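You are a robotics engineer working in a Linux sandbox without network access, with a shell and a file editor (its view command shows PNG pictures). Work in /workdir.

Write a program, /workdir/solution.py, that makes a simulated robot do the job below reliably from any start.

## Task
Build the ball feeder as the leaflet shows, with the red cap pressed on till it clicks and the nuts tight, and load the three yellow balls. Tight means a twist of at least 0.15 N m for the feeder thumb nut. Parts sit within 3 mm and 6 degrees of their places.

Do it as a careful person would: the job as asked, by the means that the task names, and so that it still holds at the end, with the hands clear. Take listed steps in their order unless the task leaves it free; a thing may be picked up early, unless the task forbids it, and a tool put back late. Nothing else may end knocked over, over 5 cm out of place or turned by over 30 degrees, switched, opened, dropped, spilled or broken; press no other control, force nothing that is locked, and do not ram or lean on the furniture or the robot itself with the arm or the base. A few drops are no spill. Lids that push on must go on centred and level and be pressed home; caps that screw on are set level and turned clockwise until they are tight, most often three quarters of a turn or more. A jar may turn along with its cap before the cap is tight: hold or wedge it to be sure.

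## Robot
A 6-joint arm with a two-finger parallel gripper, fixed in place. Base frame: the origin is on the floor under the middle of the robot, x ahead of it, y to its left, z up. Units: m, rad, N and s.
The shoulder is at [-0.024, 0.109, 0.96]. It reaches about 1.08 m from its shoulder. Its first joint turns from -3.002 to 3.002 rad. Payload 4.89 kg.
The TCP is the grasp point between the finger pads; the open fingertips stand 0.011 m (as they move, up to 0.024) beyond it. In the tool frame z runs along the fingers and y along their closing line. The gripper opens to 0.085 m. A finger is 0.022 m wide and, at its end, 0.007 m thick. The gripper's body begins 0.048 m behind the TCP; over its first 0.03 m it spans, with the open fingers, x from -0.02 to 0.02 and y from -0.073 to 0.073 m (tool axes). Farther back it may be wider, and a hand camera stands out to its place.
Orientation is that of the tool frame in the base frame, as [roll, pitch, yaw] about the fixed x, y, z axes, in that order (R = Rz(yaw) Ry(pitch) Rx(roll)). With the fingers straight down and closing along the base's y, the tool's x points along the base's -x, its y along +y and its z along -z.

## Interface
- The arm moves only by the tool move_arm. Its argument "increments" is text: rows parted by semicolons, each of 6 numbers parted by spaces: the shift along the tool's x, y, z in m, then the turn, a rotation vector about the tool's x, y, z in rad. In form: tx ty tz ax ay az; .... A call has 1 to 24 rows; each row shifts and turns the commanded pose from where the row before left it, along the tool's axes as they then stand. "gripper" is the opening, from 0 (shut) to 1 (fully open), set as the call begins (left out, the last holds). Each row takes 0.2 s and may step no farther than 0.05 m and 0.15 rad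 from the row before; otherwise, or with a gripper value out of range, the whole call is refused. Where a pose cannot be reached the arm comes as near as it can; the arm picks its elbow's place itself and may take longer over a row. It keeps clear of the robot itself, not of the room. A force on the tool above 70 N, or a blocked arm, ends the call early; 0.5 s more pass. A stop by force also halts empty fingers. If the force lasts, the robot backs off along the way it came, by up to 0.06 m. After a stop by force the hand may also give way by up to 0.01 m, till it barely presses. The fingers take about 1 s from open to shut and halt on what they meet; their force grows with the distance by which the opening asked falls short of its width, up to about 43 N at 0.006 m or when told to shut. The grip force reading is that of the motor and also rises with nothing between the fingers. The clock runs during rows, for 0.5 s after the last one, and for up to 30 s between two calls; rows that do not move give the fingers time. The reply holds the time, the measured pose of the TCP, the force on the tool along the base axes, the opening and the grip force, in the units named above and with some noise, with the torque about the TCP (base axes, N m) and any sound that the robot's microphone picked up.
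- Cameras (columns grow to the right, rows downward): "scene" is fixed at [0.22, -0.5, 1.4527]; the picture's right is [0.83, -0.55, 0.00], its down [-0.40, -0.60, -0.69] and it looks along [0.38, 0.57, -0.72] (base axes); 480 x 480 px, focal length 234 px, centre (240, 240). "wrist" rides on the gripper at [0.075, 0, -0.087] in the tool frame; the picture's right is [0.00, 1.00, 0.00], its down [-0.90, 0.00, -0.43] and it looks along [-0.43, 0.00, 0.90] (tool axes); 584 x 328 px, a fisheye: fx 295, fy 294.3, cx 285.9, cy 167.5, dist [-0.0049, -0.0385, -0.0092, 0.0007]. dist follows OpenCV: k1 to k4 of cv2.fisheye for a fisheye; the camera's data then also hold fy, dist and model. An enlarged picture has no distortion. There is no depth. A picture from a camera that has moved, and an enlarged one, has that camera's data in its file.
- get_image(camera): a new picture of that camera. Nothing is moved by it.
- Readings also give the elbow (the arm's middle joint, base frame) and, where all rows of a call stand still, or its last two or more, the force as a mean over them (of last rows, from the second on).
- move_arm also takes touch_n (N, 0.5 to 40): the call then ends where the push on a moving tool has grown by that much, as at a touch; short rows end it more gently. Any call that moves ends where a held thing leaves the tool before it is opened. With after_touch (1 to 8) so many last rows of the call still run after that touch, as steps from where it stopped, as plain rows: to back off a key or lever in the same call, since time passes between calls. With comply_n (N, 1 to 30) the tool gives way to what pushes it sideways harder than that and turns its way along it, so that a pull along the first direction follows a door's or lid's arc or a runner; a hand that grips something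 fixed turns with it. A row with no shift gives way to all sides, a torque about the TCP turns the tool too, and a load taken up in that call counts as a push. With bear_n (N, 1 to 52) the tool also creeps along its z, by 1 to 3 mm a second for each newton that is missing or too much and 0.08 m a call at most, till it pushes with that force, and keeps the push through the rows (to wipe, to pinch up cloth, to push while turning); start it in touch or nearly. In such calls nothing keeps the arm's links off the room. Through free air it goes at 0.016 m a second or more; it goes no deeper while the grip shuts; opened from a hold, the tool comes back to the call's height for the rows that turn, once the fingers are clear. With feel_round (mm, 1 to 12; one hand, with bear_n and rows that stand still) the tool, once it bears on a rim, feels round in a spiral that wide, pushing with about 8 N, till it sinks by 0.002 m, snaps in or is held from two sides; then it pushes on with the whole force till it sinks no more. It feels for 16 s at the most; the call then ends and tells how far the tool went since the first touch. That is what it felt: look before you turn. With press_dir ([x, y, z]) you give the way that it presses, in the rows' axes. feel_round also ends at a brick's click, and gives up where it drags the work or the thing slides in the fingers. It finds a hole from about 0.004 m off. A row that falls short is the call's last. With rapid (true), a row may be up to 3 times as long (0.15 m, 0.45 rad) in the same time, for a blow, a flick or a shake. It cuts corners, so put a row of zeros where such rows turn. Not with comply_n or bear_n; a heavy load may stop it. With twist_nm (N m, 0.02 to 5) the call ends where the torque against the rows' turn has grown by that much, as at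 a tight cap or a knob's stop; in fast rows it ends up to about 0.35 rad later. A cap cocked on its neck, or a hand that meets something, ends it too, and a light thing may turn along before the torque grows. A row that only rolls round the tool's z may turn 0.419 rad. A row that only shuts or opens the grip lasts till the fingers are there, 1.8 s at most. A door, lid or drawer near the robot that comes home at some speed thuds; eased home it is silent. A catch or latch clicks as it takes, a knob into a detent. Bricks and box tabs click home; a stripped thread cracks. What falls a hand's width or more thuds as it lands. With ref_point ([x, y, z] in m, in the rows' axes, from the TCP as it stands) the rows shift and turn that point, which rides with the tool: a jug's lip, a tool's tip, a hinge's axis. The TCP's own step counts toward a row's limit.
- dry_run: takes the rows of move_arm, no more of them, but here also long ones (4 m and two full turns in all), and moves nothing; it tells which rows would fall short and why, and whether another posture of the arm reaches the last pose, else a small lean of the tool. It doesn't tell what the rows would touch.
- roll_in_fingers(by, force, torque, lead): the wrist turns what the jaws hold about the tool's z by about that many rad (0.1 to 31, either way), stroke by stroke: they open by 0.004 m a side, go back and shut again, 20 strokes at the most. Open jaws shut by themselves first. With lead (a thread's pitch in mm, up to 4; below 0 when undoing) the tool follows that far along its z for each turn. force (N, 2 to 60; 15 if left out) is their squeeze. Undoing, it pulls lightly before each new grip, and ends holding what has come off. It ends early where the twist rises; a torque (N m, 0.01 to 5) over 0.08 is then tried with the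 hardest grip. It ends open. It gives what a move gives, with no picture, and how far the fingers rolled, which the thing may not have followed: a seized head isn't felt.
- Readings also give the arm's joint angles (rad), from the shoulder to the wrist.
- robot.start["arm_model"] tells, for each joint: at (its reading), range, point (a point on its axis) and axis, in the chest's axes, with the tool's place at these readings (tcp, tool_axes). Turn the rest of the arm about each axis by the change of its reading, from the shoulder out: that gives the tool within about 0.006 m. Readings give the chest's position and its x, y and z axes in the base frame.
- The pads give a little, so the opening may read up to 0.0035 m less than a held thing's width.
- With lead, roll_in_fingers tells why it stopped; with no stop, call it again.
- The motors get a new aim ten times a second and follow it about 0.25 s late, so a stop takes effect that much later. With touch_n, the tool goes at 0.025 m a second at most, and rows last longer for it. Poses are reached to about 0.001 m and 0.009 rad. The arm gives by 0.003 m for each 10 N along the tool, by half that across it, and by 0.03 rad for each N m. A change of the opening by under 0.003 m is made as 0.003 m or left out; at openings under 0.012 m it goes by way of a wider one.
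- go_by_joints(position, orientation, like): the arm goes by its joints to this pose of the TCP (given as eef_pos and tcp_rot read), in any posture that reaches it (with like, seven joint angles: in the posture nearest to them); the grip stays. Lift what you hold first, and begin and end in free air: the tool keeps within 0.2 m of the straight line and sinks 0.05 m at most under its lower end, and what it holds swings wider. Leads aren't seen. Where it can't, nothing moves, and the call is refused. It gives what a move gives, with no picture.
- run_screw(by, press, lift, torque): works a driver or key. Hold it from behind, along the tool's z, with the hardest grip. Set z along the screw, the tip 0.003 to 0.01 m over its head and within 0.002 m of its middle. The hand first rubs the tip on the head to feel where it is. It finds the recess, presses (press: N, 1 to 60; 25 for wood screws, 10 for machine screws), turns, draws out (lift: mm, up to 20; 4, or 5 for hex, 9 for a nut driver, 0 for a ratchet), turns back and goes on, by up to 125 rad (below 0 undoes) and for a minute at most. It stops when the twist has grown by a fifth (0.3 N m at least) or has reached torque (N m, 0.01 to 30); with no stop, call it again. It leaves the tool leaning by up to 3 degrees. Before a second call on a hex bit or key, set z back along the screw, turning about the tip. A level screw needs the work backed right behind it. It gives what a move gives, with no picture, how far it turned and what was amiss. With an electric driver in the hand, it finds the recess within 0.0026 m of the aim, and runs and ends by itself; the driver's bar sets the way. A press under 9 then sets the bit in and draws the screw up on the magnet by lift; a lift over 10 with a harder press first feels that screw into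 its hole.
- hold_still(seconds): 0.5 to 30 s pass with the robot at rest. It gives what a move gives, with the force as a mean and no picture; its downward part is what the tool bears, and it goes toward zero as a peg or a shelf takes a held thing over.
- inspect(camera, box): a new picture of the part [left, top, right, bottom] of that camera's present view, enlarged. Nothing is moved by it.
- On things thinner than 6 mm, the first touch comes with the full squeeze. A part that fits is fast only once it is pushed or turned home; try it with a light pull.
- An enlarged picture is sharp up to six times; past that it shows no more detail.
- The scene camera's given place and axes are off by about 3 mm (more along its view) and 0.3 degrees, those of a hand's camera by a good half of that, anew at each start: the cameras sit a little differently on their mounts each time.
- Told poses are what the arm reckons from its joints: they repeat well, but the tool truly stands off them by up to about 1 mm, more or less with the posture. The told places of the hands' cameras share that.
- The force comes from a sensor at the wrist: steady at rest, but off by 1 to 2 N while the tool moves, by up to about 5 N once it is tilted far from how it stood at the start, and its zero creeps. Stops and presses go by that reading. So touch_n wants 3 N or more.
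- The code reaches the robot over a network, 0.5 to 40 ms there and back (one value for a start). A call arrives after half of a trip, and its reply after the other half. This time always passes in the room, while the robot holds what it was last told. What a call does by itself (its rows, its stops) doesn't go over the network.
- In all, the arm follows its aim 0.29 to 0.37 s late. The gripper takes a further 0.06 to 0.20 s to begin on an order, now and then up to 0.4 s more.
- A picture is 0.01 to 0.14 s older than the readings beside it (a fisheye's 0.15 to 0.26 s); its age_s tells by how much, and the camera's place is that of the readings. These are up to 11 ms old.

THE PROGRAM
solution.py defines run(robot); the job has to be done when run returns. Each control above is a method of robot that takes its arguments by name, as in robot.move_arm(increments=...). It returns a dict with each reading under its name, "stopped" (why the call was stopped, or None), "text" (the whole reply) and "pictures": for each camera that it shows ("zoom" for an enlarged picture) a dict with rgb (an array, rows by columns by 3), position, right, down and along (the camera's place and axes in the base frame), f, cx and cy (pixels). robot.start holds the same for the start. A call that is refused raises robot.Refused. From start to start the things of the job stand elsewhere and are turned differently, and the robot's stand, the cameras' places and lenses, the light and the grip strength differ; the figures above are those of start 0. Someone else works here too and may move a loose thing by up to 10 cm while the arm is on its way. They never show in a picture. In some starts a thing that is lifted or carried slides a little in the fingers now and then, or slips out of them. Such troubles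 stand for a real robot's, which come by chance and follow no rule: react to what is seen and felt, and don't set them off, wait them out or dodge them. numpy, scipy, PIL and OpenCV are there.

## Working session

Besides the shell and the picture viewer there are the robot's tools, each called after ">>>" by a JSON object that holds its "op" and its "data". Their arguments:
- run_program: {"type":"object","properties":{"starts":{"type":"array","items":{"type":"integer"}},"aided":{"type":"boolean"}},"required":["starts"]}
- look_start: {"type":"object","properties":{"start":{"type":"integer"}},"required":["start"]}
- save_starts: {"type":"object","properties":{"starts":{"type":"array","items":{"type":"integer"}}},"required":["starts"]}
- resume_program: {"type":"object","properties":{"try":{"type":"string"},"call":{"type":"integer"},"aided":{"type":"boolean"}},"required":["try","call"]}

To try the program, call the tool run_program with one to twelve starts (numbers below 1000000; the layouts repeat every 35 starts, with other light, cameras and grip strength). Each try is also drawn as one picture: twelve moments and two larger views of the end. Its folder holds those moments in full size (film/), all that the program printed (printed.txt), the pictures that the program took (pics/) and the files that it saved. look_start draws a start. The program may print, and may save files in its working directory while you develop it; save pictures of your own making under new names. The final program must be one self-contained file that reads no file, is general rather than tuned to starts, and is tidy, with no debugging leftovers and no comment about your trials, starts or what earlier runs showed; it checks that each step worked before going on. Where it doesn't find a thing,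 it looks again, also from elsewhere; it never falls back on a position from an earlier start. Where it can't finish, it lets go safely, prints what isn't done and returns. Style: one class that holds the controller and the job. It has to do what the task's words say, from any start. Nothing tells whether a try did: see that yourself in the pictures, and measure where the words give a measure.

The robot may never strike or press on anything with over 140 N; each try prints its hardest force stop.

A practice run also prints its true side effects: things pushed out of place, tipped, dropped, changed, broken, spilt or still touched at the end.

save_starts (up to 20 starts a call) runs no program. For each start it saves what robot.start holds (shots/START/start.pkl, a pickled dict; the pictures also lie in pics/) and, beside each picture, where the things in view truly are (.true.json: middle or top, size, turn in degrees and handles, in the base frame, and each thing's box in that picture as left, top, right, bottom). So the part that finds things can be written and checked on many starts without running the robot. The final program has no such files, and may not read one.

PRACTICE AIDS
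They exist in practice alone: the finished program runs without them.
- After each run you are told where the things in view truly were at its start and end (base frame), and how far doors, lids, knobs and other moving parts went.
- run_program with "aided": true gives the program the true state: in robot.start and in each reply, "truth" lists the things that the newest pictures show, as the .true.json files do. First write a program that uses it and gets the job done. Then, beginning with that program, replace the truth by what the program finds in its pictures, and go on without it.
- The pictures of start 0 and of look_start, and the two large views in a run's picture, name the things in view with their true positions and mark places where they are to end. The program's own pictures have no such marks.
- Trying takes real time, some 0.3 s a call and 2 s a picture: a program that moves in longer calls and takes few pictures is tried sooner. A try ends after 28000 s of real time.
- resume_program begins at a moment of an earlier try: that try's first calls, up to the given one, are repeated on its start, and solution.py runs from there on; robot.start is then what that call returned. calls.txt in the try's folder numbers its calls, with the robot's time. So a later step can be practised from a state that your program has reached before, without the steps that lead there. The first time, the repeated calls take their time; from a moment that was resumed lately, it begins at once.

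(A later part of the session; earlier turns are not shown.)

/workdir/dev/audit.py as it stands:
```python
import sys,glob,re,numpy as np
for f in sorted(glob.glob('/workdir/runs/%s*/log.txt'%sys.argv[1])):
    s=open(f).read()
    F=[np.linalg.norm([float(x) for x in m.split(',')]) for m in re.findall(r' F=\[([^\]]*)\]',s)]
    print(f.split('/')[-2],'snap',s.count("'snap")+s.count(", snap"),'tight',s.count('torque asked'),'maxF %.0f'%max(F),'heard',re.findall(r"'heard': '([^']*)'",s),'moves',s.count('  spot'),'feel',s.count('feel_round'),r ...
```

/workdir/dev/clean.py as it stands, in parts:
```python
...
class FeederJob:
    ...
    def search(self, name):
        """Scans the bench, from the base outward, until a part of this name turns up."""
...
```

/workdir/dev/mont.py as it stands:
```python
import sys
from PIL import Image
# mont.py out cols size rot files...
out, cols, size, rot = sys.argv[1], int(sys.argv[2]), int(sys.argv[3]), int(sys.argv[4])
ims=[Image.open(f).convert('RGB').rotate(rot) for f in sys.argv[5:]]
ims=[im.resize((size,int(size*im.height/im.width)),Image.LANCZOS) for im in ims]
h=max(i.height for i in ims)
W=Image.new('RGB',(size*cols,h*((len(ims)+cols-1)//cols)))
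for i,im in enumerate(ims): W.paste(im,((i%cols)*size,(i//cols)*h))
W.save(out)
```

```bash
cd /workdir; python3 dev/audit.py 030 | cut -c1-260; grep -nE "^(STEP 12|MISHAP)" runs/030_start124/log.txt | head -5; n=$(grep -n "not to be seen" runs/030_start124/log.txt | head -1 | cut -d: -f1); sed -n "$((n-28)),$((n+14))p" runs/030_start124/log.txt | sed -E 's/ M=\[[^]]*\]//' | cut -c1-210
```

```text
030_start106 snap 1 tight 0 maxF 16 heard ['snap'] moves 5 feel 3 ['END calls 493 wall 1314'] ['MISHAP the short spacer does not show where it was', 'MISHAP the short spacer slipped out of the fingers', 'MISHAP the fingers can not get at the short spacer', 'MI
030_start108 snap 1 tight 3 maxF 25 heard ['snap', 'thud', 'thud'] moves 1 feel 2 ['END calls 671 wall 3386'] ['MISHAP the cap has turned in the fingers']
030_start112 snap 1 tight 3 maxF 14 heard ['snap', 'thud', 'thud'] moves 0 feel 1 ['END calls 586 wall 2988'] []
030_start116 snap 1 tight 3 maxF 17 heard ['snap', 'thud'] moves 3 feel 3 ['END calls 691 wall 3292'] ['MISHAP the chute does not show where it was']
030_start119 snap 1 tight 3 maxF 17 heard ['snap', 'thud', 'thud'] moves 0 feel 2 ['END calls 577 wall 3055'] []
030_start123 snap 1 tight 3 maxF 20 heard ['snap', 'thud', 'thud'] moves 2 feel 2 ['END calls 653 wall 3191'] []
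030_start124 snap 1 tight 1 maxF 18 heard ['snap'] moves 0 feel 68 ['END calls 1134 wall 7868'] ['MISHAP the nut is not to be seen on its seat', 'MISHAP the nut does not go onto its seat', 'MISHAP the nut does not go onto its seat', 'MISHAP the nut does not go
030_start45 snap 1 tight 3 maxF 19 heard ['snap', 'thud'] moves 0 feel 3 ['END calls 603 wall 3114'] ['MISHAP the ball slipped out of the fingers']
480:STEP 12 nut after call 408 wall 1320
524:MISHAP the nut is not to be seen on its seat
526:STEP 12 nut after call 447 wall 2061
628:MISHAP the nut does not go onto its seat
641:STEP 12 nut after call 547 wall 2906
   #421 t789 move  n=5 p=[597.7 -32.5 801.2] F=[0.9, -0.5, -0.9] w=24.1 g=37  
   #422 t790 move  n=4 p=[597.7 -32.7 827.9] F=[0.9, -0.7, -1.1] w=24.1 g=36  
  inhand nut view 423 like 2.36 moved [-0.01 -1.19  0.09] [0.01 0.04 0.13] True 0.1s
   #424 t793 move  n=10 p=[560.4  93.4 918.3] F=[1.1, -0.6, -0.2] w=24.1 g=37  
  inhand nut view 425 like 2.39 moved [ 0.07 -0.05  0.43] [0.02 0.   0.07] True 0.1s
  fit check_base base view 426 share 0.81  moved [-1.11 -0.25  0.  ] [-0.    0.    0.01] 
   #427 t795 move {'touch_n': 5} n=3 p=[559.9  93.3 910.2] F=[0.7, -0.4, -0.5] w=24.1 g=37  
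   #428 t796 move  n=1 p=[559.8  93.3 910.1] F=[0.9, -0.6, -0.7] w=24.1 g=37  
  align 1 calls, miss [ 0.13  0.13 -0.18] [6.05 1.32 3.19]
   #429 t798 move {'touch_n': 4} n=10 p=[559.4  93.5 905.1] F=[0.2, 0.4, -1.3] w=24.1 g=37 stopped in row 6: the force on the tool  
   #430 t799 hold {'seconds': 1.0} n=1 p=[559.6  93.5 905.6] F=[0.3, 0.3, -0.3] w=24.1 g=36  
   #431 t800 move {'touch_n': 4} n=7 p=[559.4  93.6 905.2] F=[0.0, 0.5, -1.4] w=24.1 g=36 stopped in row 3: the force on the tool  
   #432 t802 hold {'seconds': 1.0} n=1 p=[559.4  93.6 905.3] F=[-0.6, 0.6, -1.0] w=24.1 g=37  
   #433 t819 move {'bear_n': 6, 'feel_round': 3, 'press_dir': [-0.0, 0.0126, 0.9999]} n=2 p=[550.6  92.8 899.3] F=[0.0, -4.1, 7.9] w=24.1 g=36  {'the tool went since the first touch': [-0.0084, -0.0006, -0.0002
   #434 t820 move {'touch_n': 4} n=3 p=[550.7  92.7 899.3] F=[-0.9, -2.6, 0.4] w=24.1 g=37 stopped in row 3: the force on the tool  
   #435 t822 hold {'seconds': 1.0} n=1 p=[550.7  92.8 899.3] F=[1.2, -4.3, 0.0] w=24.1 g=36  
  lower left -0.6
   #436 t887 roll {'by': 31.0, 'lead': 1.0, 'torque': 0.25, 'force': 15} n=1 p=[552.1  92.9 898.3] F=[0.5, -0.5, -0.7] w=35.6 g=0  {'fingers rolled': 18.326, 'strokes': 7}
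   #437 t949 roll {'by': 31.0, 'lead': 1.0, 'torque': 0.25, 'force': 15} n=1 p=[551.2  92.2 897.9] F=[0.2, -0.8, -0.7] w=35.6 g=0  {'fingers rolled': 15.708, 'strokes': 6}
   #438 t984 roll {'by': 31.0, 'lead': 1.0, 'torque': 0.25, 'force': 15} n=1 p=[551.1  92.  898.3] F=[0.7, -0.5, -0.6] w=36.3 g=0 the twist at the wrist rose to the torque asked for {'fingers rolled': 3.962, 's
   #439 t985 move {'gripper': 0.39} n=2 p=[551.1  92.  898.3] F=[0.8, -0.6, -0.8] w=33.3 g=0  
   #440 t987 move  n=5 p=[551.2  92.1 924.7] F=[0.6, -0.6, -1.0] w=33.3 g=0  
  fit seated nut view 441 share 0.14 like 1.15 moved [-0.88 -1.35 -0.03] [ 0.01  0.02 -0.03] 
   #442 t988 move  n=1 p=[551.2  92.1 949. ] F=[0.5, -0.4, -0.9] w=33.3 g=0  
   #443 t990 move {'gripper': 1.0} n=7 p=[ 560.1  143.8 1022.6] F=[0.0, -0.1, -0.5] w=85.1 g=0  
  fit seated nut view 444 share 0.15 like 1.02 moved [-0.27  0.91 -0.01] [ 0.02 -0.03  0.04] 
   #445 t994 move {'gripper': 1.0} n=17 p=[662.7  95.2 993.2] F=[1.9, -0.7, -1.1] w=85.1 g=0  
  fit seated nut view 446 share 0.20 like 1.12 moved [-0.71  0.39  0.  ] [-0.01 -0.01 -0.06] 
MISHAP the nut is not to be seen on its seat
   #447 t996 move  n=3 p=[662.7  95.2 993.3] F=[1.8, -0.6, -1.0] w=85.1 g=0  
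STEP 12 nut after call 447 wall 2061
  fit seated nut view 448 share 0.20 like 1.04 moved [-0.58  0.25 -0.  ] [-0.03 -0.01 -0.02] 
   #449 t997 move  n=1 p=[662.5  95.1 997.8] F=[1.9, -0.9, -1.2] w=85.1 g=0  
   #450 t999 move {'gripper': 1.0} n=10 p=[ 596.1  125.8 1023. ] F=[1.5, -0.3, -1.2] w=85.1 g=0  
  fit seated nut view 451 share 0.17 like 0.94 moved [-0.35 -0.57  0.  ] [-0.05 -0.01  0.04] 
   #452 t1002 move {'gripper': 1.0} n=11 p=[457.8  77.7 992.2] F=[-0.5, -0.8, 0.2] w=85.1 g=0  
  fit seated nut view 453 share 0.11 like 1.14 moved [-0.6  -0.65 -0.01] [ 0.01 -0.02  0.01] 
   #454 t1004 move  n=1 p=[457.5  77.8 999.5] F=[-0.7, -1.0, -0.3] w=85.1 g=0  
   #455 t1007 move {'gripper': 1.0} n=13 p=[ 525.5 -179.2 1062. ] F=[0.8, -0.7, -0.6] w=85.1 g=0  
  scan 456 1.2s ball 3.84, collar 3.84, ball 3.83, ball ring 3.26, nut 2.64, ball ring 2.55, nut 2.48
   #457 t1010 move {'gripper': 1.0} n=9 p=[ 595.8 -123.   909.2] F=[1.2, -0.5, -0.7] w=85.1 g=0  
  tri nut True view 458 mid [ 521.96 -166.7   755.12] foot 8.2 tilt 0.0 like 2.19 views 456 458 1.6s
  takes nut {} 455 3.1s
```

```bash
cd /workdir && cat > /tmp/q.py <<'E'
import glob,re,numpy as np,collections
rows=[]
for f in sorted(glob.glob('/workdir/runs/02[3468]*/log.txt')+glob.glob('/workdir/runs/030*/log.txt')):
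    L=open(f).read().split('\n'); step=None; prev=None; k=0
    for l in L:
        if l.startswith('STEP'): step=l.split(' after')[0][5:]
        if 'MISHAP' in l and 'start124' in f: break
        m=re.search(r' p=\[([^\]]*)\]',l)
        if m:
            p=np.array(m[1].split(),float)
            if 'feel_round' in l:
                t=int(re.search(r' t(\d+)',l)[1]); w=re.search(r"first touch': \[([^\]]*)\]",l)
                rows.append((step,f.split('/')[-2],l.split()[0],t-tp,(p-prev).round(1),w and (np.array(w[1].split(','),float)*1000).round(1),re.sub(r'.*g=\d+','',l).split('{')[0][:60], l.split("]")[-1][:80]))
            prev=p; tp=int(re.search(r' t(\d+)',l)[1])
print(len(rows),collections.Counter(r[0].split(' ',1)[1] for r in rows))
for r in rows:
    if np.hypot(*r[4][:2])>2.2 or r[3]>8: print(*r)
print()
for r in rows:
    if 'nut' in r[0]: print(*r[:6])
E
python3 /tmp/q.py | cut -c1-200
```

```text
151 Counter({'short spacer': 46, 'long spacer': 41, 'nut': 28, 'top deck': 19, 'lower deck': 11, 'chute': 2, 'cap': 2, 'motor': 1, 'pocket disc': 1})
2 long spacer 023_start46 #114 12 [ -0.6   0.3 -79.9] None     w=14.7 g=33  
4 long spacer 023_start53 #166 10 [  0.2   1.3 -70.7] [  0.3   1.6 -70.7]    }
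10 short spacer 023_start53 #333 10 [ -1.9   0.1 -59.5] [ -1.9   0.1 -59.4]  stopped in row 2: it sank and bears again, or is held from  }
2 long spacer 023_start72 #107 6 [  2.7   0.  -12.2] [  2.9   0.  -12.1]  stopped in row 2: it sank and bears again, or is held from  }
2 long spacer 023_start72 #113 9 [ -1.3   0.2 -72.2] [ -1.2   0.4 -72.1]    }
4 long spacer 023_start76 #156 10 [ -0.7   0.5 -80.2] [ -0.7   0.5 -80.1]    }
11 top deck 023_start82 #361 7 [-2.4 -0.3 -4.5] [-2.3 -0.5 -0.5]  stopped in row 2: it sank and bears again, or is held from  }
12 nut 023_start82 #396 5 [-2.2  1.2 -6.7] [-2.1  1.1 -6.5]  stopped in row 2: it sank and bears again, or is held from  }
2 long spacer 023_start86 #101 10 [ -1.1  -0.2 -80.2] [ -0.9  -0.3 -80. ]    }
8 short spacer 023_start86 #278 11 [  0.   -1.4 -47.1] [ 0.  -1.2  0. ]  stopped in row 2: it sank and bears again, or is held from  }
7 cap 023_start89 #234 18 [-4.3  1.4 -5.5] [-4.3  1.8 -0.2]    }
2 long spacer 024_start20 #103 13 [  0.3   0.1 -80.2] None     w=14.7 g=21  
3 long spacer 024_start20 #134 10 [  0.4   0.4 -80.1] [  0.3   0.3 -80.3]    }
4 long spacer 024_start20 #166 13 [ -0.2  -0.1 -80.5] None     w=14.7 g=20  
9 short spacer 024_start20 #339 9 [ -1.1  -1.4 -59.3] [ -0.7  -1.5 -59.3]  stopped in row 2: it sank and bears again, or is held from  }
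10 short spacer 024_start22 #691 10 [ -0.7  -1.  -48. ] [ -0.8  -1.4 -47.8]  stopped in row 2: it sank and bears again, or is held from  }
2 long spacer 024_start25 #102 10 [ -0.3  -0.3 -79.9] [ -0.2  -0.4 -80. ]    }
3 long spacer 024_start26 #143 13 [ -0.6  -0.1 -79.7] None     w=14.4 g=25  
5 lower deck 024_start26 #198 10 [ -0.3  -1.7 -51. ] [ -0.2  -1.4 -50.7]  stopped in row 2: it sank and bears again, or is held from  }
10 short spacer 024_start26 #377 10 [  0.1   0.  -46.9] [  0.   -0.3 -47. ]  stopped in row 2: it sank and bears again, or is held from  }
2 long spacer 024_start28 #104 9 [  0.3   0.1 -79.8] [  0.4   0.3 -79.9]    }
5 lower deck 024_start28 #187 9 [ -0.4   1.  -52.6] [ -0.7   0.9 -51.2]  stopped in row 2: it sank and bears again, or is held from  }
8 short spacer 024_start28 #384 9 [ -0.7  -0.2 -47.3] [ -0.7  -0.3 -47.3]  stopped in row 2: it sank and bears again, or is held from  }
11 top deck 024_start28 #468 13 [ -3.1  -0.2 -16.3] [ -3.1   0.2 -16. ]  stopped in row 2: it sank and bears again, or is held from  }
13 nut 024_start28 #534 5 [-1.5  2.2 -6.5] [-1.3  2.3 -6.5]  stopped in row 2: it sank and bears again, or is held from  }
14 nut 024_start28 #567 5 [-2.2  0.9 -6.5] [-2.3  1.1 -6.5]  stopped in row 2: it sank and bears again, or is held from  }
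4 long spacer 024_start30 #155 13 [ -0.1   0.  -79.7] None     w=15.0 g=23  
3 long spacer 024_start31 #131 10 [ -1.    0.1 -80.1] [ -0.8   0.2 -80.1]    }
4 long spacer 024_start31 #160 10 [ -0.5  -1.1 -80.3] [ -0.4  -0.8 -80.4]    }
9 short spacer 026_start21 #318 9 [ -0.9   0.4 -47.4] [ -1.    0.2 -47.3]  stopped in row 2: it sank and bears again, or is held from  }
4 long spacer 026_start23 #154 9 [ -0.6   0.4 -73.7] [ -0.6   0.3 -73.8]    }
2 long spacer 026_start25 #102 10 [ -0.6  -0.7 -79.8] [ -0.6  -0.7 -79.9]    }
2 long spacer 026_start27 #104 11 [ -0.5  -0.4 -80.4] [ -0.8  -0.4 -80.4]    }
3 long spacer 026_start27 #136 11 [ -1.   -0.2 -80.3] [ -0.9  -0.3 -80.3]    }
4 long spacer 026_start27 #163 10 [ -0.7   0.3 -80.2] [ -0.8   0.3 -80. ]    }
8 short spacer 026_start27 #522 9 [ -1.   -1.2 -47.5] [-0.9 -0.5  0. ]  stopped in row 2: it sank and bears again, or is held from  }
3 long spacer 026_start29 #160 13 [ -0.5  -0.2 -79.5] None     w=14.8 g=28  
2 long spacer 028_start33 #103 9 [  0.3   1.3 -79.7] [  0.1   1.4 -79.8]    }
2 long spacer 028_start34 #172 10 [ -0.6   1.  -80.2] [ -0.8   0.7 -80. ]    }
3 long spacer 028_start34 #204 10 [ -1.4   0.7 -80.3] [ -1.3   0.8 -80.1]    }
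4 long spacer 028_start34 #235 9 [  0.6   0.7 -80.2] [  0.6   0.7 -80.3]    }
2 long spacer 028_start39 #100 11 [  0.1  -0.7 -80.4] [ -0.2  -0.7 -80.1]    }
5 lower deck 028_start39 #189 17 [-1.8  0.4 -1.6] [-1.5  0.6 -1.2]    }
10 short spacer 028_start39 #344 12 [ -0.7  -0.6 -43.3] None     w=14.3 g=34  
4 long spacer 028_start43 #153 9 [  0.4  -1.  -80.2] [  0.3  -0.9 -80.2]    }
1 motor 028_start57 #79 18 [ 0.8  0.6 -5.5] [ 1.1  0.5 -5.3]    }
4 long spacer 028_start57 #172 10 [ -0.5  -0.6 -80.5] [ -0.6  -0.4 -80.4]    }
3 long spacer 028_start59 #130 13 [ -0.1  -0.3 -80. ] None     w=14.7 g=21  
2 long spacer 028_start64 #138 9 [  0.3  -0.3 -80.2] [  0.4   0.  -80. ]    }
2 long spacer 030_start106 #104 10 [ -0.8   0.6 -80.1] [ -0.6   0.7 -80. ]    }
5 lower deck 030_start106 #189 10 [ -0.3   1.3 -64.9] [ -0.2   1.5 -63. ]  stopped in row 2: it sank and bears again, or is held from  }
4 long spacer 030_start108 #167 10 [  0.4   0.3 -59.7] [  0.9   0.6 -59.4]    }
9 short spacer 030_start108 #378 15 [  0.6   1.5 -47.8] [ 0.6  1.  -0.1]  stopped in row 2: it sank and bears again, or is held from  }
2 long spacer 030_start116 #111 10 [  0.1  -0.2 -80.1] [  0.1  -0.4 -80.2]    }
4 long spacer 030_start116 #168 10 [ -0.1  -0.1 -77.1] [ -0.1   0.  -77.1]    }
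2 long spacer 030_start123 #97 10 [ -0.7   0.8 -80.4] [ -0.7   0.9 -80.1]    }
3 long spacer 030_start123 #126 13 [ -0.7   0.4 -60. ] None     w=14.8 g=43  
2 long spacer 030_start124 #101 10 [  1.8  -0.2 -80.7] [  0.5  -0.2 -68.5]    }
3 long spacer 030_start124 #135 10 [ -0.9   0.9 -80.2] [ -0.9   1.  -80.2]    }
4 long spacer 030_start124 #170 10 [  0.1   0.3 -80.4] [  0.4   0.4 -80.1]    }
5 lower deck 030_start124 #202 9 [ -0.3   1.2 -63.4] [  0.    1.4 -63.4]  stopped in row 2: it sank and bears again, or is held from  }
7 cap 030_start124 #265 8 [-1.6  2.2 -5.6] [-1.9  2.3 -5.3]  stopped in row 2: it sank and bears again, or is held from  }
8 short spacer 030_start124 #303 10 [ -0.8   2.  -59.5] [ -0.8   2.1 -59.3]  stopped in row 2: it sank and bears again, or is held from  }
10 short spacer 030_start124 #370 9 [ -0.4   1.1 -47.5] [ -0.4   1.  -47.3]  stopped in row 2: it sank and bears again, or is held from  }
12 nut 030_start124 #433 17 [-8.8 -0.8 -6. ] [-8.4 -0.6 -0.2]    }
4 long spacer 030_start45 #161 12 [ -0.3   0.6 -80.5] None     w=14.4 g=26  

12 nut 023_start46 #479 5 [-2.   0.4 -6.4] [-1.9  0.2 -6.5]
14 nut 023_start46 #543 5 [-0.8 -0.1 -6. ] [-0.2  0.   0. ]
14 nut 023_start53 #527 3 [-1.1  0.  -6.2] [-0.8  0.3 -5.9]
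12 nut 023_start71 #500 6 [-0.2 -0.1 -5.9] [-0.2  0.  -0.1]
12 nut 023_start82 #396 5 [-2.2  1.2 -6.7] [-2.1  1.1 -6.5]
13 nut 023_start82 #431 3 [-0.8  0.7 -6.2] [-1.   0.4 -6. ]
13 nut 023_start86 #445 3 [-1.  -0.2 -6.2] [-1.  -0.1 -6. ]
14 nut 023_start86 #481 4 [-2.  -0.1 -6.7] [-2.1 -0.1 -6.5]
13 nut 023_start89 #421 6 [-1.   0.  -5.7] [-0.2  0.  -0.2]
14 nut 023_start89 #526 4 [-1.2 -0.5 -6.9] [-1.4 -0.5 -6.5]
13 nut 024_start26 #468 4 [-1.6 -0.4 -6.5] [-1.6 -0.3 -6.5]
12 nut 024_start28 #501 4 [-1.2  0.7 -6.7] [-1.2  0.7 -6.4]
13 nut 024_start28 #534 5 [-1.5  2.2 -6.5] [-1.3  2.3 -6.5]
14 nut 024_start28 #567 5 [-2.2  0.9 -6.5] [-2.3  1.1 -6.5]
13 nut 024_start31 #411 3 [-0.7 -0.1 -6.3] [-0.8 -0.1 -5.9]
13 nut 026_start27 #670 3 [-0.7 -0.1 -5.7] [-0.9 -0.2 -5.6]
14 nut 026_start27 #742 4 [-1.8 -0.4 -6.7] [-1.4 -0.6 -6.5]
14 nut 026_start32 #448 6 [ 0.3 -0.3 -5.8] [-0.1 -0.1 -0.2]
14 nut 028_start34 #533 5 [-0.6  0.  -5.9] [-0.1  0.   0. ]
12 nut 028_start39 #406 4 [-1.4 -0.8 -6.1] [-1.3 -1.1 -6.4]
14 nut 028_start40 #430 6 [-1.  -0.1 -6.2] [-0.2 -0.1 -0.1]
14 nut 028_start57 #644 5 [-0.9  0.1 -5.4] [-0.2 -0.1  0. ]
12 nut 028_start59 #490 6 [-0.2 -0.3 -5.8] [-0.3 -0.2 -0.1]
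14 nut 028_start59 #549 4 [-1.8  0.6 -6.4] [-1.8  0.6 -6.4]
14 nut 028_start64 #499 2 [-0.8 -0.5 -5.8] [-0.8 -0.2 -5.6]
13 nut 030_start119 #412 4 [-1.4  0.5 -6.6] [-1.4  0.6 -6.5]
12 nut 030_start124 #433 17 [-8.8 -0.8 -6. ] [-8.4 -0.6 -0.2]
14 nut 030_start45 #447 3 [-0.3 -0.1 -6.1] [-0.5 -0.1 -5.7]
```

```bash
cd /workdir && sed -n '526,640p' runs/030_start124/log.txt | grep -E "check_base|lower|MISHAP|STEP|tri " | cut -c1-170 | head -14; cat > /tmp/q.py <<'E'
import glob,re,numpy as np
S=[];M=[]
for f in sorted(glob.glob('/workdir/runs/02[68]*/log.txt')+glob.glob('/workdir/runs/030*/log.txt')):
    for m in re.finditer(r'fit check_base base view (\d+) share (\S+)\s+moved \[([^\]]*)\] \[([^\]]*)\]',open(f).read()):
        d=np.array(m[3].split(),float); S.append(float(m[2])); M.append(np.hypot(*d[:2]))
        if M[-1]>2 or S[-1]<.6: print(f.split('/')[-2],m[1],m[2],d,m[4])
print(np.percentile(S,[0,1,5,50]),np.percentile(M,[50,90,99]))
E
python3 /tmp/q.py | tail -30
```

```text
STEP 12 nut after call 447 wall 2061
  tri nut True view 458 mid [ 521.96 -166.7   755.12] foot 8.2 tilt 0.0 like 2.19 views 456 458 1.6s
  fit check_base base view 472 share 0.80  moved [-5.24 -2.73 -0.03] [ 0.    0.   -2.04] 
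  lower left 9.9
  fit check_base base view 488 share 0.83  moved [-0.52 -0.4  -0.07] [ 0.    0.   -0.35] 
  lower left 9.1
  fit check_base base view 505 share 0.83  moved [ 0.63  0.28 -0.03] [-0.    0.    0.07] 
  lower left 9.7
  fit check_base base view 523 share 0.81  moved [-0.2  -0.07 -0.11] [-0.   -0.    0.01] 
  lower left 9.8
MISHAP the nut does not go onto its seat
  lower left -0.2
028_start64 528 0.56 [-0.83 -0.05 -0.12]  0.   -0.   -0.09
030_start108 157 0.90 [-2.13  0.5  -0.05]  0.    0.   -0.46
030_start108 369 0.79 [2.18 0.97 0.12] -0.    0.   -0.05
030_start108 435 0.80 [-1.99 -0.78 -0.01] -0.   -0.    0.09
030_start124 472 0.80 [-5.24 -2.73 -0.03]  0.    0.   -2.04
[0.56   0.6731 0.73   0.82  ] [0.32649655 0.79608953 1.65690712]
```

```bash
cd /workdir && n=$(grep -n "slipped" runs/030_start106/log.txt | head -1 | cut -d: -f1); sed -n "$((n-22)),$((n+2))p" runs/030_start106/log.txt | sed -E 's/ M=\[[^]]*\]//' | cut -c1-190; sed -n "$((n+2)),\$p" runs/030_start106/log.txt | grep -E "^(STEP|MISHAP|END|Trace)|  (plan|spot|tri|lower|takes)" | cut -c1-170 | head -40
```

```text
  spot [567.22 373.74 739.85]
   #341 t636 move {'gripper': 1.0} n=24 p=[ 802.5 -181.  1060. ] F=[0.5, 0.7, 0.8] w=85.1 g=0  
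   #342 t636 move {'gripper': 1.0} n=1 p=[ 802.5 -181.  1060. ] F=[0.6, 0.9, 0.2] w=85.1 g=0  
  scan 343 0.6s ball 3.64, short spacer 3.30, tube 2.85
   #344 t640 move {'gripper': 1.0} n=10 p=[ 716.7 -200.4  901.2] F=[0.1, -0.1, 0.2] w=85.1 g=0  
  tri short spacer True view 345 mid [ 801.77 -192.16  747.42] foot 0.2 tilt 90.0 like 2.57 views 343 345 0.8s
  takes short spacer {'snug': True} 4 3.3s
  plan short spacer 0.0s cost 5.01 width 42 play 6 firm 0.50 low 9.5 take [  0.     0.   -95.65] put [-0. -0. 15.] to tilt 90
   #346 t645 move  n=2 p=[ 716.6 -200.2  930.7] F=[0.2, 0.1, -0.1] w=85.1 g=0  
   #347 t647 move {'gripper': np.float64(0.56)} n=7 p=[ 801.1 -199.2  839.4] F=[0.3, 0.9, 0.3] w=47.4 g=0  
   #348 t650 move {'touch_n': 5} n=13 p=[ 801.1 -199.3  789.3] F=[-0.1, 0.7, 0.4] w=47.4 g=0  
  fit confirm short spacer view 349 share 0.39 like 1.15 moved [ 0.61  0.37 -0.  ] [-0.   -0.   -0.02] 
   #350 t652 move  n=1 p=[ 801.3 -198.7  791.4] F=[0.5, 0.8, 0.5] w=47.4 g=0  
  align 1 calls, miss [-0.09  0.5   0.64] [-3.14 -1.29  0.23]
   #351 t654 move {'touch_n': 4} n=8 p=[ 801.6 -198.3  771.8] F=[0.5, 0.6, 0.7] w=47.4 g=0  
   #352 t656 move {'gripper': 0.0} n=2 p=[ 801.6 -198.2  772. ] F=[0.3, 0.7, 0.9] w=42.2 g=27  
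   #353 t658 move  n=5 p=[ 801.6 -198.   796.8] F=[0.7, 0.9, 0.1] w=42.2 g=26  
   #354 t659 move  n=5 p=[ 801.6 -198.1  830.3] F=[0.4, 1.1, -0.4] w=42.2 g=27  
  inhand short spacer view 355 like 2.56 moved [0.11 1.15 0.63] [ 0.01 -0.    0.01] True 0.1s
   #356 t660 move  n=1 p=[ 801.4 -198.   846.3] F=[0.6, 0.3, 0.1] w=42.2 g=27  
   #357 t664 move  n=24 p=[665.6 141.5 921.8] F=[0.4, 0.3, -0.2] w=1.1 g=2 stopped in row 14: the held thing left the tool; the commanded pose is now the measured one 
   #358 t665 hold {'seconds': 1.0} n=1 p=[665.5 141.7 921.9] F=[0.8, 0.3, 0.6] w=0.0 g=22  
MISHAP the short spacer slipped out of the fingers
   #359 t666 move  n=3 p=[665.6 141.5 924.9] F=[0.5, 0.4, 0.0] w=0.0 g=22  
STEP 10 short spacer after call 359 wall 1002
STEP 10 short spacer after call 359 wall 1002
  tri short spacer True view 364 mid [665.81 115.78 827.72] foot 80.5 tilt 90.0 like 2.28 views 362 364 1.1s
  takes short spacer {} 0 1.5s
  spot [576.87 388.98 739.85]
  tri short spacer True view 371 mid [665.84 114.78 825.04] foot 78.1 tilt 90.0 like 2.30 views 369 371 0.9s
  takes short spacer {'snug': True} 0 4.3s
  takes short spacer {'snug': True} 0 3.2s
  takes short spacer {'snug': True} 0 4.1s
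  takes short spacer {'snug': True} 0 3.2s
MISHAP the fingers can not get at the short spacer
STEP 10 short spacer after call 372 wall 1055
  tri short spacer True view 377 mid [666.42 114.98 825.63] foot 78.4 tilt 90.0 like 2.35 views 375 377 1.1s
  takes short spacer {} 0 1.5s
  spot [573.76 382.7  739.85]
  tri short spacer True view 384 mid [666.43 115.37 825.85] foot 78.8 tilt 90.0 like 2.31 views 382 384 1.0s
  takes short spacer {'snug': True} 0 0.8s
  takes short spacer {'snug': True} 0 1.1s
  takes short spacer {'snug': True} 0 4.0s
  takes short spacer {'snug': True} 0 3.0s
MISHAP the fingers can not get at the short spacer
STEP 10 short spacer after call 385 wall 1104
  tri short spacer False view 390 mid [662.31 110.09 826.32] foot 79.2 tilt 90.0 like 2.07 views 388 390 0.7s
  tri short spacer False view 395 mid [662.26 109.79 825.87] foot 78.8 tilt 90.0 like 2.00 views 393 395 0.7s
  tri short spacer False view 400 mid [662.47 110.27 826.02] foot 78.9 tilt 90.0 like 2.05 views 398 400 0.8s
  tri short spacer False view 405 mid [662.11 109.83 825.63] foot 78.5 tilt 90.0 like 2.10 views 403 405 0.9s
  tri short spacer False view 410 mid [662.18 109.94 825.93] foot 78.8 tilt 90.0 like 2.08 views 408 410 0.8s
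  tri short spacer False view 415 mid [662.32 109.98 826.34] foot 79.2 tilt 90.0 like 2.06 views 413 415 0.8s
MISHAP no short spacer could be made out
STEP 10 short spacer after call 416 wall 1152
  tri short spacer False view 421 mid [662.59 110.05 826.69] foot 79.6 tilt 90.0 like 2.08 views 419 421 0.8s
  tri short spacer False view 426 mid [662.54 110.28 826.01] foot 78.9 tilt 90.0 like 2.10 views 424 426 0.8s
  tri short spacer False view 431 mid [662.5  110.28 826.57] foot 79.5 tilt 90.0 like 2.09 views 429 431 0.8s
  tri short spacer False view 436 mid [662.42 110.16 826.65] foot 79.5 tilt 90.0 like 2.04 views 434 436 0.9s
  tri short spacer False view 441 mid [663.6  111.8  825.53] foot 78.4 tilt 90.0 like 2.05 views 439 441 0.8s
  tri short spacer False view 446 mid [662.18 109.64 826.28] foot 79.0 tilt 90.0 like 2.07 views 444 446 0.8s
MISHAP no short spacer could be made out
STEP 10 short spacer after call 447 wall 1200
  tri short spacer False view 452 mid [662.17 109.94 825.33] foot 78.2 tilt 90.0 like 2.07 views 450 452 0.9s
  tri short spacer False view 457 mid [662.52 110.47 825.46] foot 78.4 tilt 90.0 like 2.07 views 455 457 0.8s
  tri short spacer False view 462 mid [662.37 109.94 826.29] foot 79.2 tilt 90.0 like 2.11 views 460 462 0.9s
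```

```bash
cd /workdir && R=runs/030_start106; python3 dev/mont.py /tmp/a.png 3 500 0 $R/d362_*.jpg $R/d364_*.jpg $R/d371_*.jpg $R/d388_*.jpg $R/d390_*.jpg $R/d349_*.jpg; grep -h -B3 "MISHAP.*slipped" runs/02[2-8]*/log.txt runs/030*/log.txt | grep -E "left the tool|MISHAP" | sed -E 's/ M=\[[^]]*\]//; s/ F=\[[^]]*\]//; s/the held thing.*//' | paste - - | cut -c1-170
```

```text
MISHAP the ball slipped out of the fingers	   #108 t206 move  n=8 p=[784.   51.1 978.9] w=0.0 g=19 stopped in row 8: 
MISHAP the long spacer slipped out of the fingers	   #211 t392 move  n=8 p=[587.9  33.9 931.2] w=0.0 g=17 stopped in row 8: 
MISHAP the long spacer slipped out of the fingers	   #401 t766 move  n=24 p=[678.2 -17.9 860.9] w=15.2 g=1 stopped in row 8: 
MISHAP the short spacer slipped out of the fingers	   #35 t83 move  n=5 p=[610.   28.8 809.4] w=34.4 g=1 stopped in row 5: 
MISHAP the chute slipped out of the fingers	   #600 t1649 move  n=5 p=[ 782.5 -272.   790.1] w=38.3 g=2 stopped in row 1: 
MISHAP the ball slipped out of the fingers	   #363 t691 move  n=4 p=[711.7 431.9 827.2] w=35.1 g=2 stopped in row 4: 
MISHAP the top deck slipped out of the fingers	   #210 t412 move  n=4 p=[685.9 530.  833.7] w=0.0 g=17 stopped in row 4: 
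MISHAP the pocket disc slipped out of the fingers	   #225 t439 move  n=5 p=[685.  526.5 806.9] w=0.0 g=16 stopped in row 5: 
MISHAP the pocket disc slipped out of the fingers	   #497 t1389 move  n=16 p=[853.6  15.3 924.9] w=12.8 g=1 stopped in row 9: 
MISHAP the tube slipped out of the fingers	   #499 t1006 move  n=5 p=[657.7 175.8 828.6] w=0.0 g=26 stopped in row 5: 
MISHAP the cap slipped out of the fingers	   #880 t2055 move  n=16 p=[659.9 339.6 833.7] w=0.0 g=29 stopped in row 8: 
MISHAP the nut slipped out of the fingers	   #119 t210 move  n=17 p=[880.1 -31.5 921.6] w=0.0 g=24 stopped in row 6: 
MISHAP the long spacer slipped out of the fingers	   #345 t679 move  n=18 p=[684.2 287.8 843.6] w=0.0 g=19 stopped in row 13: 
MISHAP the short spacer slipped out of the fingers	   #209 t408 move  n=4 p=[575.7 586.5 834.3] w=0.0 g=18 stopped in row 4: 
MISHAP the pocket disc slipped out of the fingers	   #203 t381 move  n=19 p=[549.3 417.1 835.8] w=0.0 g=29 stopped in row 7: 
MISHAP the pocket disc slipped out of the fingers	MISHAP the ball slipped out of the fingers
   #211 t406 move  n=13 p=[763.5 243.2 914. ] w=0.0 g=26 stopped in row 4: 	MISHAP the lower deck slipped out of the fingers
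   #1121 t2143 move  n=12 p=[682.1  64.  830.1] w=0.0 g=23 stopped in row 6: 	MISHAP the nut slipped out of the fingers
   #582 t1552 move  n=17 p=[ 680.7   67.9 1010.5] w=0.0 g=10 stopped in row 13: 	MISHAP the collar slipped out of the fingers
MISHAP the long spacer slipped out of the fingers	   #431 t808 move  n=17 p=[775.2 192.8 930.6] w=0.0 g=29 stopped in row 4: 
MISHAP the short spacer slipped out of the fingers	   #357 t664 move  n=24 p=[665.6 141.5 921.8] w=1.1 g=2 stopped in row 14: 
MISHAP the short spacer slipped out of the fingers	   #545 t1446 move {'gripper': 0.44} n=2 p=[ 771.6 -305.5  785.2] w=38.8 g=1 stopped in row 2: 
MISHAP the ball slipped out of the fingers	
```

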